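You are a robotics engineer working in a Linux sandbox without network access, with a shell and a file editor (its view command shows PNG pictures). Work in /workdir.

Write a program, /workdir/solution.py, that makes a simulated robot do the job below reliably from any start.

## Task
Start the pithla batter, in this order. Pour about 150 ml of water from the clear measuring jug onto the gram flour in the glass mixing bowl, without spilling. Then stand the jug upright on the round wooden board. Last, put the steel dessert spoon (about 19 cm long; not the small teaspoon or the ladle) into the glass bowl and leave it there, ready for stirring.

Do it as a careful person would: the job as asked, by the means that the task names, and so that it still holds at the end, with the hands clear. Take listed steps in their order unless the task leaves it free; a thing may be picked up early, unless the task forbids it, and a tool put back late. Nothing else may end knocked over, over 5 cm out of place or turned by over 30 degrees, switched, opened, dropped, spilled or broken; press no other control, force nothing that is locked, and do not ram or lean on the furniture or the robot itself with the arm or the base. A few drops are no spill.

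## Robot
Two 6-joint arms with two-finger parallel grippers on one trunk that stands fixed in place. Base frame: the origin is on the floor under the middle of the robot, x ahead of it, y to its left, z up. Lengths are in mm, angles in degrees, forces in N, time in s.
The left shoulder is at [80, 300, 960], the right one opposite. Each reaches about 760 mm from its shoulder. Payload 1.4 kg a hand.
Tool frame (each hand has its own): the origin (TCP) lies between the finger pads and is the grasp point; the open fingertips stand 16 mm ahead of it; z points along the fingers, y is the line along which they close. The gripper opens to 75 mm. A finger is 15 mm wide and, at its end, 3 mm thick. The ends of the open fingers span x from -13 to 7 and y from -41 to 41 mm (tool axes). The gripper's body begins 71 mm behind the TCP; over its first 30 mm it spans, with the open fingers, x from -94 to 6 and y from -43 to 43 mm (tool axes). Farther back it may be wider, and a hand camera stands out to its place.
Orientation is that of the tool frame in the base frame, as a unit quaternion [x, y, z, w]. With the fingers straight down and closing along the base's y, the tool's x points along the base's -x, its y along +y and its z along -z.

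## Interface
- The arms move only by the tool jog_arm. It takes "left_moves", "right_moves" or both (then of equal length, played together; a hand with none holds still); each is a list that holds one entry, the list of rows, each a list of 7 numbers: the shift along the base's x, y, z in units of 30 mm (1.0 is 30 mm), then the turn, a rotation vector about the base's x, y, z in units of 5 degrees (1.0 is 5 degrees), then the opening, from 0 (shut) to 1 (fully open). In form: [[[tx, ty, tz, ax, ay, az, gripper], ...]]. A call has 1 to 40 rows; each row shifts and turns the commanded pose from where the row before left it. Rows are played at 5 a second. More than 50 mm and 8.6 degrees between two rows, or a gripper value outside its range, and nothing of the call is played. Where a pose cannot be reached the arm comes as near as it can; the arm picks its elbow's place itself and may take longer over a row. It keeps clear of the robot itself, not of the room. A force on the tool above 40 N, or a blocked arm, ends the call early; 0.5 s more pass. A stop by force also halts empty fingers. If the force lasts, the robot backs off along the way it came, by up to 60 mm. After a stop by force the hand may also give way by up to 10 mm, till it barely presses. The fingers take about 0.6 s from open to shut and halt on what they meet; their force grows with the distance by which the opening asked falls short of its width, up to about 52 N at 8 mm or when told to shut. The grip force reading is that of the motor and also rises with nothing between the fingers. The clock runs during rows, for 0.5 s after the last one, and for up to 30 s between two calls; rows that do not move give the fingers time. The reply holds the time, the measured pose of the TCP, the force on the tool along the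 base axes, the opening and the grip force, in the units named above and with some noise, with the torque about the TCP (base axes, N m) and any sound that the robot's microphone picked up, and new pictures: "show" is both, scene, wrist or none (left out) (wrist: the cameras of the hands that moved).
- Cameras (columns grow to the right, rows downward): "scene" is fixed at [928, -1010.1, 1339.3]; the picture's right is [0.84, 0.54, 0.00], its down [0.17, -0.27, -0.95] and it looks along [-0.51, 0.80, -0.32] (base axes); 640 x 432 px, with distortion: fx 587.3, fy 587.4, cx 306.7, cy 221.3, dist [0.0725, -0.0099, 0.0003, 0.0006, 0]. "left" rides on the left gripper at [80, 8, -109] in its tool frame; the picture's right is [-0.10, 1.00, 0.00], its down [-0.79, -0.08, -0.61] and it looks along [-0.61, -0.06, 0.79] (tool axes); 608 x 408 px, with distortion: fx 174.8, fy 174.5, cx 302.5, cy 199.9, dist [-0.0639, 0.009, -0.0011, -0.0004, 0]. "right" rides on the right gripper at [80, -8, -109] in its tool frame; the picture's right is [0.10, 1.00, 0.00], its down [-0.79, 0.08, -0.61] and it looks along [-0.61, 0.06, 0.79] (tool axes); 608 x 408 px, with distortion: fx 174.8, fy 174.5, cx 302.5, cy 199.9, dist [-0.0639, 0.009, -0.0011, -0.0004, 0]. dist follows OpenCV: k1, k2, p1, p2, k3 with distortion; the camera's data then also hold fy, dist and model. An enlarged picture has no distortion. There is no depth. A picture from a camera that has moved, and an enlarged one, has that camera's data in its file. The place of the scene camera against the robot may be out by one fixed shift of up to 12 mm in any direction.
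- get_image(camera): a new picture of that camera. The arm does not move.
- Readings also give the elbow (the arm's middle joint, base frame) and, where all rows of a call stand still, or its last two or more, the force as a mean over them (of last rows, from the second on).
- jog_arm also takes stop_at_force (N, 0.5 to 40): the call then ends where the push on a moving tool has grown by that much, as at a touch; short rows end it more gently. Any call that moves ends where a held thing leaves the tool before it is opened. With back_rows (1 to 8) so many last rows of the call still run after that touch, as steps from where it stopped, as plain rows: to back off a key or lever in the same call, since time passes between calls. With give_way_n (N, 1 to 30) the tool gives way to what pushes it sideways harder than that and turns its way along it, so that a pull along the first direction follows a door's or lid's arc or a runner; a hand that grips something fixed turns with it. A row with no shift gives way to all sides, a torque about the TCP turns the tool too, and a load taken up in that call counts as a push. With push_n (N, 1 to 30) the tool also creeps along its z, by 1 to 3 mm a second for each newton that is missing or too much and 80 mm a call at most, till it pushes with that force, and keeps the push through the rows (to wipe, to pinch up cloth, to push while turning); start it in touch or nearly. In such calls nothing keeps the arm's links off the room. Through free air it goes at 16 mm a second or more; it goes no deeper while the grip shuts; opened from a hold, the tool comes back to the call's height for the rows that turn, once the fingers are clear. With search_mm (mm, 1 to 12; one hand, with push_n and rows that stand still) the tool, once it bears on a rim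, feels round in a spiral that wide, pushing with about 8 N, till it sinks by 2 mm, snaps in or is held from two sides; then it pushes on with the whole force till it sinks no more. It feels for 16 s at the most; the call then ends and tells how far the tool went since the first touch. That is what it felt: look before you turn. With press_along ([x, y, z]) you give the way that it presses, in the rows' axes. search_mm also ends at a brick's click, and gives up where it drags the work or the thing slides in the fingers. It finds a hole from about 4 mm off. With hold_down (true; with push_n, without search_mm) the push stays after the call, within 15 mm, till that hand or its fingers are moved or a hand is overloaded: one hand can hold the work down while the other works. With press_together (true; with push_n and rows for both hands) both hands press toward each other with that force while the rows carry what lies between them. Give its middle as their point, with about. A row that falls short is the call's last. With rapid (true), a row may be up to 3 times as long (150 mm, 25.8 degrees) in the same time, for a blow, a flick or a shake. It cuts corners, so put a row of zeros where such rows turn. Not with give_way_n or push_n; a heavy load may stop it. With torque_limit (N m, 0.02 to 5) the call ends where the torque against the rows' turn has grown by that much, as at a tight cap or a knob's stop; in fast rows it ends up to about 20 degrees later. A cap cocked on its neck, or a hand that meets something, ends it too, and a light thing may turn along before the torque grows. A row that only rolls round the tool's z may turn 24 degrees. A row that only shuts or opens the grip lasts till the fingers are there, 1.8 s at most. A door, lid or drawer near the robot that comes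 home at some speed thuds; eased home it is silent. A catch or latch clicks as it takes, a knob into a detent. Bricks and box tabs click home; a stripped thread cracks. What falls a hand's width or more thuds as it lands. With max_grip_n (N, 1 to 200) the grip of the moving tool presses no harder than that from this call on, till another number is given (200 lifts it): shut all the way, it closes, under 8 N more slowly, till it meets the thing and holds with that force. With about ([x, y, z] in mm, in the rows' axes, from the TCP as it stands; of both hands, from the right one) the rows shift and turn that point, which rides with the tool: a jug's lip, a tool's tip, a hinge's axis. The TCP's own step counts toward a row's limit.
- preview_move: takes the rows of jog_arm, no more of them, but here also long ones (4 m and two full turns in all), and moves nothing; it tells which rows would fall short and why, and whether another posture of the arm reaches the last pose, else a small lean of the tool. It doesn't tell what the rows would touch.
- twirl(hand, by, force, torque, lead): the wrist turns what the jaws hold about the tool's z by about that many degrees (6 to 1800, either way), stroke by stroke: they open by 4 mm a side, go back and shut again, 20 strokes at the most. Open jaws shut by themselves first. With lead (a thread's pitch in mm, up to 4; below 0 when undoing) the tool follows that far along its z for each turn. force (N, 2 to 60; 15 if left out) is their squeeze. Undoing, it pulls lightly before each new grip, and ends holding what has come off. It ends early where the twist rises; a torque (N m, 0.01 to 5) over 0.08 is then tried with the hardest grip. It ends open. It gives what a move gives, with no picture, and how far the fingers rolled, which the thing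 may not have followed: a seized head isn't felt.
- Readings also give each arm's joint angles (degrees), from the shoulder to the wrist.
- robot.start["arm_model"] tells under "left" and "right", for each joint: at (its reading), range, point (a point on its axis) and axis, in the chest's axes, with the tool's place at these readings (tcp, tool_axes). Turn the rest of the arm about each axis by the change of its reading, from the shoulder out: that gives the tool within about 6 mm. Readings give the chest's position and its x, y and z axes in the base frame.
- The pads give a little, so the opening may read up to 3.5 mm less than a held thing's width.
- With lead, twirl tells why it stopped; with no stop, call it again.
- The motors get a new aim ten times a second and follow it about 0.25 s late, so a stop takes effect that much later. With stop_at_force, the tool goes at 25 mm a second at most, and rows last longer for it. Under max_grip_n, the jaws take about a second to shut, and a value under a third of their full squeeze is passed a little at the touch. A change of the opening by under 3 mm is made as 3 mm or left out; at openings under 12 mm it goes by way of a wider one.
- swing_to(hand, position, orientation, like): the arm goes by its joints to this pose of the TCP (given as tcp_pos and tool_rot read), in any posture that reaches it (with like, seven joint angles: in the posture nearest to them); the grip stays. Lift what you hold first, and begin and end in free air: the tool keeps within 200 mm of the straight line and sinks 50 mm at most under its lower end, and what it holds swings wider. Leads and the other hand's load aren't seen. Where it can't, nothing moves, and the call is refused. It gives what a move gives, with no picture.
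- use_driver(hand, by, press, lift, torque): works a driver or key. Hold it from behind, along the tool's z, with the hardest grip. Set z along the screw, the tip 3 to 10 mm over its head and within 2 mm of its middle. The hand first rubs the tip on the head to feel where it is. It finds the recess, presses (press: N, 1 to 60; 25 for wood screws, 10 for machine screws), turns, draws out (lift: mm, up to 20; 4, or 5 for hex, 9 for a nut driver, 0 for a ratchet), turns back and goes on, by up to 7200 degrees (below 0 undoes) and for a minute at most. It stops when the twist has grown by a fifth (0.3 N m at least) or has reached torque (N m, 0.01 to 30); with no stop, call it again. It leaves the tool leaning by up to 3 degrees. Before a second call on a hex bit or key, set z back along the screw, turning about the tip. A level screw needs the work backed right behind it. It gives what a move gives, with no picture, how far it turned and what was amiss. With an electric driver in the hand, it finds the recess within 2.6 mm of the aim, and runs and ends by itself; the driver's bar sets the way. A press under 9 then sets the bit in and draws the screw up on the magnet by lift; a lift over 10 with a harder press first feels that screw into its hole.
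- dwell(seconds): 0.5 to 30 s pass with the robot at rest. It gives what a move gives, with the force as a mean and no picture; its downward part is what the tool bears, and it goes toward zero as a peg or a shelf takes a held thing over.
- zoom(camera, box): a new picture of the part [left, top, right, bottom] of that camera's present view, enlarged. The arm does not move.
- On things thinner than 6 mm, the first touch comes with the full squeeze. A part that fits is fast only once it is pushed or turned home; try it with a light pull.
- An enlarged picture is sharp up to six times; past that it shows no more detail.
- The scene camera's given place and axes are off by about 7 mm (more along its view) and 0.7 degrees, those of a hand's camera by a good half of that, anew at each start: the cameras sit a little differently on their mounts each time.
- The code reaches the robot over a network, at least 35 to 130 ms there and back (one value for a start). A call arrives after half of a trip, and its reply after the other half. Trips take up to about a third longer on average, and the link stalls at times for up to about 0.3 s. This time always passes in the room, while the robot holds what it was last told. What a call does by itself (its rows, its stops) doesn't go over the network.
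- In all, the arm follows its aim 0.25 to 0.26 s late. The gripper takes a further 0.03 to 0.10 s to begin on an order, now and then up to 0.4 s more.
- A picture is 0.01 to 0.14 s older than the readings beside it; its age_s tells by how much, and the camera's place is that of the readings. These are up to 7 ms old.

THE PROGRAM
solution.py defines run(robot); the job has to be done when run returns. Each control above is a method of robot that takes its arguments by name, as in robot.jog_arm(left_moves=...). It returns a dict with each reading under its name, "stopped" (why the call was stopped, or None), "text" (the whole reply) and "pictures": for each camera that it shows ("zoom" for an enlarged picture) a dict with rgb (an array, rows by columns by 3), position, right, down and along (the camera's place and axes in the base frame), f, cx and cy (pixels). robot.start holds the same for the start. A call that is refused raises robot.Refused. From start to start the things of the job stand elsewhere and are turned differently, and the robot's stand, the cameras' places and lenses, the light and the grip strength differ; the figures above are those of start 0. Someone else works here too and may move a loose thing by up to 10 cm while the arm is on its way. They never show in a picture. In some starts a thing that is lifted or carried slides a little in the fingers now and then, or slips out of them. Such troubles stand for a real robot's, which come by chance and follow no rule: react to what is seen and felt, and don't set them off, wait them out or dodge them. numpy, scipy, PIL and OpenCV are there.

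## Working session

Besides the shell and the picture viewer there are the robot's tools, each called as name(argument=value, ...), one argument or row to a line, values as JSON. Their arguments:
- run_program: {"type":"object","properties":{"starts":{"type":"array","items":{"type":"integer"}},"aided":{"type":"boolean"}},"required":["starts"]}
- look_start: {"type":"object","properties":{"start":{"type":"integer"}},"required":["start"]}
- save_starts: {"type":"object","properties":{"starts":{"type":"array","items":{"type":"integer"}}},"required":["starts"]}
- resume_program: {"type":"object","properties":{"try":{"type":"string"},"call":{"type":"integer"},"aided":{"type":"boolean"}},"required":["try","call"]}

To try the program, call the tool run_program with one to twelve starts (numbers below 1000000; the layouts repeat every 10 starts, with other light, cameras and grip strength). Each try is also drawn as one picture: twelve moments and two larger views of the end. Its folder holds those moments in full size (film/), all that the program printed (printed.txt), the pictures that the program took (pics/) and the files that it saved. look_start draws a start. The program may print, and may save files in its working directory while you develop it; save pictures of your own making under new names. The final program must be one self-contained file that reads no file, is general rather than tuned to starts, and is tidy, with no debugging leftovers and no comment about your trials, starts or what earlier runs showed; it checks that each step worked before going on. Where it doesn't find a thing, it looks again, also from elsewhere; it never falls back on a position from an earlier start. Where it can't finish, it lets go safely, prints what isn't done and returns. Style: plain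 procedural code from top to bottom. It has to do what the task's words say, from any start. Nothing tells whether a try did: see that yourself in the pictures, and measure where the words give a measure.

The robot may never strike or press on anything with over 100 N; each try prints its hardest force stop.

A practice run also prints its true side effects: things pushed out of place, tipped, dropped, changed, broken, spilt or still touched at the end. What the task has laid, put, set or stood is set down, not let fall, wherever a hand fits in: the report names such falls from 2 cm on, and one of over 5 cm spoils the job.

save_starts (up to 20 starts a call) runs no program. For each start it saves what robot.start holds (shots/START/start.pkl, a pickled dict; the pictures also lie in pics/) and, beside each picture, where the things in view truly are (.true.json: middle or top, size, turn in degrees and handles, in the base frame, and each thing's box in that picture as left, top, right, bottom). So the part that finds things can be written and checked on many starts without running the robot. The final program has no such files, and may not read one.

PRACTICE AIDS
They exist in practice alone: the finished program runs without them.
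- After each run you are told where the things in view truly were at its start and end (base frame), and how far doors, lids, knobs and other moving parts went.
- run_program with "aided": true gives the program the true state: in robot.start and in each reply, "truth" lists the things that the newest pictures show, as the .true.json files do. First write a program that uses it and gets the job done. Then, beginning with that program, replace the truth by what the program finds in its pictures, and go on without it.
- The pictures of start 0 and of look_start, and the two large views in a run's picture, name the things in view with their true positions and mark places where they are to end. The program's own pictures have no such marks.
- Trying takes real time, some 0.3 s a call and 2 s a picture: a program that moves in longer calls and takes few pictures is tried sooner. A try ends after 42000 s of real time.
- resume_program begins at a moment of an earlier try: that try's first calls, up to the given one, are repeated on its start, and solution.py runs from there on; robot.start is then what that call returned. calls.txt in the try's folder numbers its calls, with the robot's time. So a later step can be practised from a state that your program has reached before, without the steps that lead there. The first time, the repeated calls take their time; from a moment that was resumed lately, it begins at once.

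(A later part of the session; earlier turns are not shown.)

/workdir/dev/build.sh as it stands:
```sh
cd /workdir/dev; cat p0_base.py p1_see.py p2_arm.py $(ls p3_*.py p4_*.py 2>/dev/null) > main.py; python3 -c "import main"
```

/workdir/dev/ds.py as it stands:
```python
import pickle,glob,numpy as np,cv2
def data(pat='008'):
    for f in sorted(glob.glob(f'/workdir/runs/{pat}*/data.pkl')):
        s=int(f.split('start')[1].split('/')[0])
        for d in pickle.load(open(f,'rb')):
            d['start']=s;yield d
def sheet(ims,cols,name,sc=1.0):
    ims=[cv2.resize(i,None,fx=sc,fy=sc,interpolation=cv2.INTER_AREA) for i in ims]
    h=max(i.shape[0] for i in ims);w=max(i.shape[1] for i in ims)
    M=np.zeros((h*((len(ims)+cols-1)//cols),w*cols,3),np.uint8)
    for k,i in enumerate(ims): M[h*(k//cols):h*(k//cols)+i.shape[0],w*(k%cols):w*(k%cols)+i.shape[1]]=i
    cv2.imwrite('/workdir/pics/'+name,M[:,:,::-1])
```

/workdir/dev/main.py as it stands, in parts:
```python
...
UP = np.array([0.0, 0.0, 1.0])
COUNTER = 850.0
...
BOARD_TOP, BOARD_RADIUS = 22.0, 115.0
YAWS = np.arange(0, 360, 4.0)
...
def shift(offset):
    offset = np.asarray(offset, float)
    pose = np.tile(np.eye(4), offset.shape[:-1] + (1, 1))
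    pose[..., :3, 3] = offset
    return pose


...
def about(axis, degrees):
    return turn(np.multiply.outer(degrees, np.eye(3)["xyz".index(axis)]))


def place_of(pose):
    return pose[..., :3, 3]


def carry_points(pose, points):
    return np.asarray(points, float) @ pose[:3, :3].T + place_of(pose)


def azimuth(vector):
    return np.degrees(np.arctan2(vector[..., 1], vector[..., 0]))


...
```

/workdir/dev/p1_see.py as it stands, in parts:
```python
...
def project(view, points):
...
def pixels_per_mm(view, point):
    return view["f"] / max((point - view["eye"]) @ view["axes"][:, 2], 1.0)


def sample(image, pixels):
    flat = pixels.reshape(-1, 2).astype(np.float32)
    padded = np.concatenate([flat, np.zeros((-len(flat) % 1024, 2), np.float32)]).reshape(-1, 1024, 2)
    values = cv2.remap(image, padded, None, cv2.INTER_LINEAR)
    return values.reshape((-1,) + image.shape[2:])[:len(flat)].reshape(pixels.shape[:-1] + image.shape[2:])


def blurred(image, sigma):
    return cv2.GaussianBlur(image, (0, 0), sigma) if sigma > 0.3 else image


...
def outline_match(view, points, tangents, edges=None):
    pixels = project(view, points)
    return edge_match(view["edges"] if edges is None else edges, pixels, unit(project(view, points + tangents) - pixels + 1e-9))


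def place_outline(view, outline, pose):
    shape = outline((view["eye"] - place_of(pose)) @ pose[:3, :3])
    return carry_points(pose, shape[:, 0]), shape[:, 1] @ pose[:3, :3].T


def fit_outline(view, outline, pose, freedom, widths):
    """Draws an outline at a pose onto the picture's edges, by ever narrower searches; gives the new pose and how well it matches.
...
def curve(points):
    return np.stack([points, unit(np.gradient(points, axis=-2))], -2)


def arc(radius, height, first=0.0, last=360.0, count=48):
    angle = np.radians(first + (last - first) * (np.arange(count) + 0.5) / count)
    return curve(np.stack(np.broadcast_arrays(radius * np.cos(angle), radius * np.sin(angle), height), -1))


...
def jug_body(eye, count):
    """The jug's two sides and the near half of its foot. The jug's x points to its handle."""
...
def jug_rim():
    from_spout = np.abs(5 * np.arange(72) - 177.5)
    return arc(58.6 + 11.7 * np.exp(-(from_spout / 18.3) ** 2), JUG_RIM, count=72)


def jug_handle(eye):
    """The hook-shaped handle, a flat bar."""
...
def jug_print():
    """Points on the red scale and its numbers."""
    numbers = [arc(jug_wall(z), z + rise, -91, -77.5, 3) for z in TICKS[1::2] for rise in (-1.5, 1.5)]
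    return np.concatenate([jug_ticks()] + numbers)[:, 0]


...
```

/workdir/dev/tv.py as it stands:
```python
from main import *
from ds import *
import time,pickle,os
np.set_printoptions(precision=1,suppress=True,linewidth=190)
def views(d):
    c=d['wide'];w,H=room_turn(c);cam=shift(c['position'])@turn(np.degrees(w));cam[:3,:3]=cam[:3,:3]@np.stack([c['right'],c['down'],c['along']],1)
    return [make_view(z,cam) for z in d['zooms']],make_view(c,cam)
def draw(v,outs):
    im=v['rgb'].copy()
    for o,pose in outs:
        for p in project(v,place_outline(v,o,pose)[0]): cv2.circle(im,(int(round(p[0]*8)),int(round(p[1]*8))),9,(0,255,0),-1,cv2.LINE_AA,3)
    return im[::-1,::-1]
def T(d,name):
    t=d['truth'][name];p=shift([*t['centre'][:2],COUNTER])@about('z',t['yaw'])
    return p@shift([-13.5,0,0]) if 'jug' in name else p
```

View /workdir/pics/m.png

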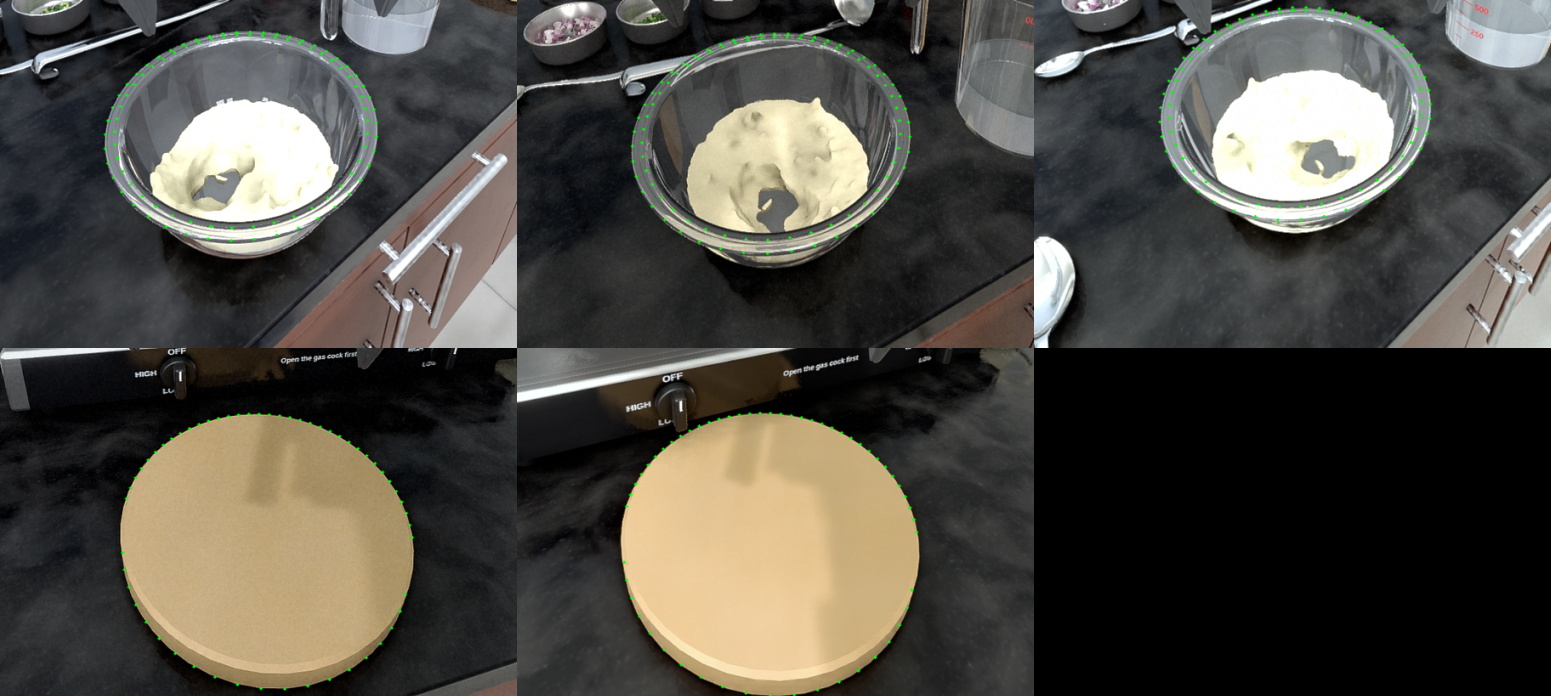

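```bash
cd /workdir/dev; cat >> p1_see.py <<'E'


def bowl_outline(eye):
    return np.concatenate([arc(91.0, 79.0), arc(79.5, 80.0)])


def board_outline(eye):
    facing = azimuth(eye)
    return np.concatenate([arc(113.5, 22.0, facing + 80, facing + 280, 36), arc(114.0, 2.0, facing - 70, facing + 70, 20)])


def spoon_outline(eye):
    """The dessert spoon; its x points from the handle to the scoop."""
    side = np.array([[-94.5, -93, -89, -80, -65, -50, -35, -20, -5, 10, 22, 30, 36, 44, 54, 64, 74, 83, 90, 93.5, 94.5],
                     [0, 3.8, 6.1, 6, 5.9, 5.7, 5.1, 4.2, 3.5, 2.8, 2.6, 3.9, 8.8, 15.7, 19.5, 20.3, 18.1, 14.6, 9.8, 3.1, 0],
                     [4.6, 4.6, 4.6, 4.6, 5.1, 6.5, 8.6, 10.9, 13.1, 14.7, 15.4, 15.1, 14.1, 13, 12.3, 12.1, 12.3, 12.8, 13, 13, 13]]).T
    return np.concatenate([curve(side), curve(side * [1, -1, 1])])
E
cat > p3_find.py <<'E'


# Finding the things. Each finder gives the best pose among some places on the counter, and how well it matches.

def places_in(view, middle, half_x, half_y, step=4.0):
    """A grid of places on the counter, as far as the view shows them."""
    x, y = np.meshgrid(np.arange(-half_x, half_x + 1, step), np.arange(-half_y, half_y + 1, step))
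    places = np.stack([x.ravel() + middle[0], y.ravel() + middle[1], np.full(x.size, COUNTER)], 1)
    pixels = project(view, places + 30 * UP)
    return places[((pixels > 0) & (pixels < view["rgb"].shape[1::-1])).all(1)]


def best_places(places, scores, count, apart):
    chosen, scores = [], scores.copy()
    for _ in range(count):
        chosen.append(places[scores.argmax()])
        scores[np.linalg.norm(places - chosen[-1], axis=1) < apart] = -np.inf
    return chosen


def facing_eye(view, places):
    """For each place, the transposed frame whose x points to the camera."""
    return about("z", -azimuth(view["eye"] - places))[..., :3, :3]


def round_match(view, outline, places, blur):
    """How well a round thing's outline matches when it stands at each of the places."""
    middle, frames = places.mean(0), facing_eye(view, places)
    shape = outline(facing_eye(view, middle) @ (view["eye"] - middle))
    edges = blurred(view["edges"], blur * pixels_per_mm(view, middle))
    return outline_match(view, places[:, None] + shape[:, 0] @ frames, shape[:, 1] @ frames, edges).mean(1)


def contrast(view, image, places, inner, outer):
    """By what share the image is brighter at the inner points round each place than at the outer ones."""
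    frames = facing_eye(view, places)
    high, low = (sample(image, project(view, places[:, None] + points[:, 0] @ frames)).mean(1) for points in (inner, outer))
    return (high - low) / (high + low + 20)


def lightness(view):
    return blurred(view["rgb"].astype(np.float32).mean(2), 1.0)


def best_fit(view, outline, poses, spin=0.0):
    return max((fit_outline(view, outline, pose, (8, 8, 4, 0.3, 0.3, spin), (3, 2, 1.5, 1, 0.7)) for pose in poses), key=lambda fit: fit[1])


def board_in(view, places):
    colour = blurred(view["rgb"].astype(np.float32), 1.0)
    wood = np.maximum(colour[..., 0] - colour[..., 2], 0)
    filled = np.minimum(contrast(view, wood, places, arc(95, BOARD_TOP, count=16), arc(150, 0, count=16)) / 0.4, 1)
    scores = round_match(view, board_outline, places, 2.0) + filled
    pose, match = best_fit(view, board_outline, shift(best_places(places, scores, 2, 10)))
    return pose, match * filled[scores.argmax()]


def bowl_in(view, places):
    flour = contrast(view, lightness(view), places, arc(38, 22, 80, 280, 12), arc(70, 55, 110, 250, 12))
    filled = np.minimum(flour / 0.2, 1)
    scores = round_match(view, bowl_outline, places, 2.0) + 0.5 * filled
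    pose, match = best_fit(view, bowl_outline, shift(best_places(places, scores, 3, 6)))
    return pose, match * filled[scores.argmax()]


def spoon_in(view, places):
    """Starts from bright spots the size of a scoop and tries the handle in every direction."""
    bright = contrast(view, lightness(view), places, arc(9, 12, count=8), arc(40, 12, count=12))
    turns, shape = about("z", np.arange(0, 360, 5.0)) @ shift([-63, 0, 0]), spoon_outline(None)
    points = shape[:, 0] @ turns[:, :3, :3].transpose(0, 2, 1) + place_of(turns)[:, None]
    tangents = shape[:, 1] @ turns[:, :3, :3].transpose(0, 2, 1)
    edges, trials = blurred(view["edges"], 1.5 * pixels_per_mm(view, places.mean(0))), []
    for spot in best_places(places, bright, 10, 30):
        near = places[np.linalg.norm(places - spot, axis=1) < 17]
        scores = outline_match(view, near[:, None, None] + points, tangents, edges).mean(2)
        place, way = np.unravel_index(scores.argmax(), scores.shape)
        trials.append(shift(near[place]) @ turns[way])
    return best_fit(view, spoon_outline, trials, spin=4.0)


def jug_in(view, places):
    """The jug by its round outline alone; the pose says nothing of its handle yet."""
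    return best_fit(view, jug_round, shift(best_places(places, round_match(view, jug_round, places, 1.8), 6, 10)))


def redness(view):
    """Thin red print, 0 to 1."""
    image = blurred(view["rgb"].astype(np.float32), 1.0)
    red = (image[..., 0] - image[..., 1] - np.abs(image[..., 1] - image[..., 2])) / (image.sum(2) + 60)
    return np.clip((np.minimum(red, cv2.morphologyEx(red, cv2.MORPH_TOPHAT, np.ones((11, 11), np.uint8))) - 0.008) / 0.03, 0, 1)


def handle_votes(view, place):
    """For each of YAWS, the evidence of spout, handle and red scale that the jug's handle points that way."""
    scale, votes = pixels_per_mm(view, place + 70 * UP), []
    edges = blurred(view["edges"], 0.5 * scale)
    red = blurred(cv2.dilate(redness(view), np.ones((3, 3), np.uint8)), 0.7 * scale)
    for pose in shift(place) @ about("z", YAWS):
        pose, _ = fit_outline(view, lambda eye: np.concatenate([jug_rim(), jug_body(eye, 10)]), pose, (3, 3, 3, 0.3, 0.3, 0), (1.5, 0.8))
        match = outline_match(view, *place_outline(view, lambda eye: np.concatenate([jug_rim(), jug_handle(eye)]), pose), edges)
        printed = sample(red, project(view, carry_points(pose, jug_print()))).mean()
        votes.append(2 * match[:72].mean() + 0.5 * match[31:41].mean() + match[72:].mean() + 2 * printed)
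    return np.array(votes)
E
sh build.sh; cat > t_find.py <<'E'
from tv import *
F={'board':(board_in,'round rolling board'),'bowl':(bowl_in,'glass mixing bowl'),'spoon':(spoon_in,'spoon'),'jug':(jug_in,'measuring jug')}
truth={}
for d in data(): truth.setdefault(d['start'],{}).update(d['truth'])
for d in data():
    if not d['tag'].startswith('survey'): continue
    zs,w=views(d);row=[];t0=time.time()
    for k,(f,name) in F.items():
        tp=place_of(T({'truth':{**truth[d['start']],**d['truth']}},name));r=[]
        for v in [w]+zs:
            p,s=f(v,places_in(v,(540,0),220,780));r.append('%s%.2f'%('+' if np.linalg.norm((place_of(p)-tp)[:2])<25 else ' ',max(s,0)))
        row.append(k+' '+' '.join(r))
    print(d['start'],d['tag'][-1],' | '.join(row),'%.0fs'%(time.time()-t0))
E
python3 t_find.py
```

```text
20 R board +0.87 +0.72  0.39 | bowl +0.74  0.37 +0.82 | spoon  0.75  0.51  0.67 | jug +0.70 +0.78 +0.76 8s
20 L board +0.91  0.21  0.12 | bowl +0.72 +0.75  0.24 | spoon +0.87  0.65 +0.93 | jug +0.63 +0.81  0.41 6s
21 R board +1.00 +1.00 +0.64 | bowl  0.64  0.43 +0.66 | spoon  0.66  0.54  0.71 | jug +0.55  0.33 +0.76 5s
21 L board +0.99 +0.70  0.51 | bowl +0.66 +0.78 +0.74 | spoon +0.77  0.53 +0.89 | jug +0.56 +0.66  0.50 6s
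22 R board +0.99 +0.85  0.17 | bowl +0.66  0.32 +0.64 | spoon +0.78  0.54  0.60 | jug +0.64  0.41 +0.70 7s
22 L board +0.90  0.51  0.28 | bowl +0.67 +0.74 +0.43 | spoon +0.89  0.64 +0.94 | jug +0.67 +0.76  0.52 7s
23 R board +0.99 +0.97 +0.72 | bowl  0.62  0.40 +0.38 | spoon  0.64  0.53  0.67 | jug +0.68  0.28 +0.68 8s
23 L board +0.89  0.54  0.60 | bowl +0.74 +0.75 +0.81 | spoon +0.85  0.54 +0.72 | jug +0.66 +0.82  0.42 8s
24 R board +0.77 +0.62  0.16 | bowl +0.65  0.40 +0.71 | spoon  0.71  0.58  0.67 | jug  0.61 +0.38 +0.64 8s
24 L board +0.83  0.13  0.20 | bowl +0.78 +0.82  0.35 | spoon +0.91 +0.70 +0.91 | jug +0.69 +0.65  0.52 7s
25 R board +0.99 +0.99  0.16 | bowl +0.63  0.39 +0.39 | spoon  0.73  0.72  0.59 | jug +0.54  0.28 +0.73 7s
25 L board +0.99  0.64  0.50 | bowl +0.84 +0.79 +0.65 | spoon +0.93  0.63 +0.92 | jug +0.83 +0.81  0.51 5s
26 R board +0.99 +0.99  0.24 | bowl  0.55  0.44 +0.72 | spoon  0.67  0.45  0.71 | jug +0.71  0.25 +0.77 6s
26 L board +0.73  0.33  0.17 | bowl +0.67 +0.72 +0.32 | spoon +0.84 +0.68 +0.90 | jug +0.71 +0.72  0.50 5s
28 R board +0.99 +0.99  0.27 | bowl +0.70  0.39 +0.78 | spoon +0.87  0.54 +0.87 | jug +0.73 +0.83 +0.83 5s
28 L board +0.89  0.16  0.28 | bowl +0.53 +0.67  0.21 | spoon +0.85 +0.89  0.54 | jug +0.55  0.53  0.53 6s
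29 R board +0.99 +0.99 +0.55 | bowl +0.64  0.30 +0.46 | spoon  0.59  0.44  0.61 | jug +0.67  0.27 +0.81 8s
29 L board +0.89 +0.35  0.29 | bowl +0.81 +0.80 +0.47 | spoon +0.87  0.65 +0.92 | jug +0.70 +0.75  0.52 9s
```

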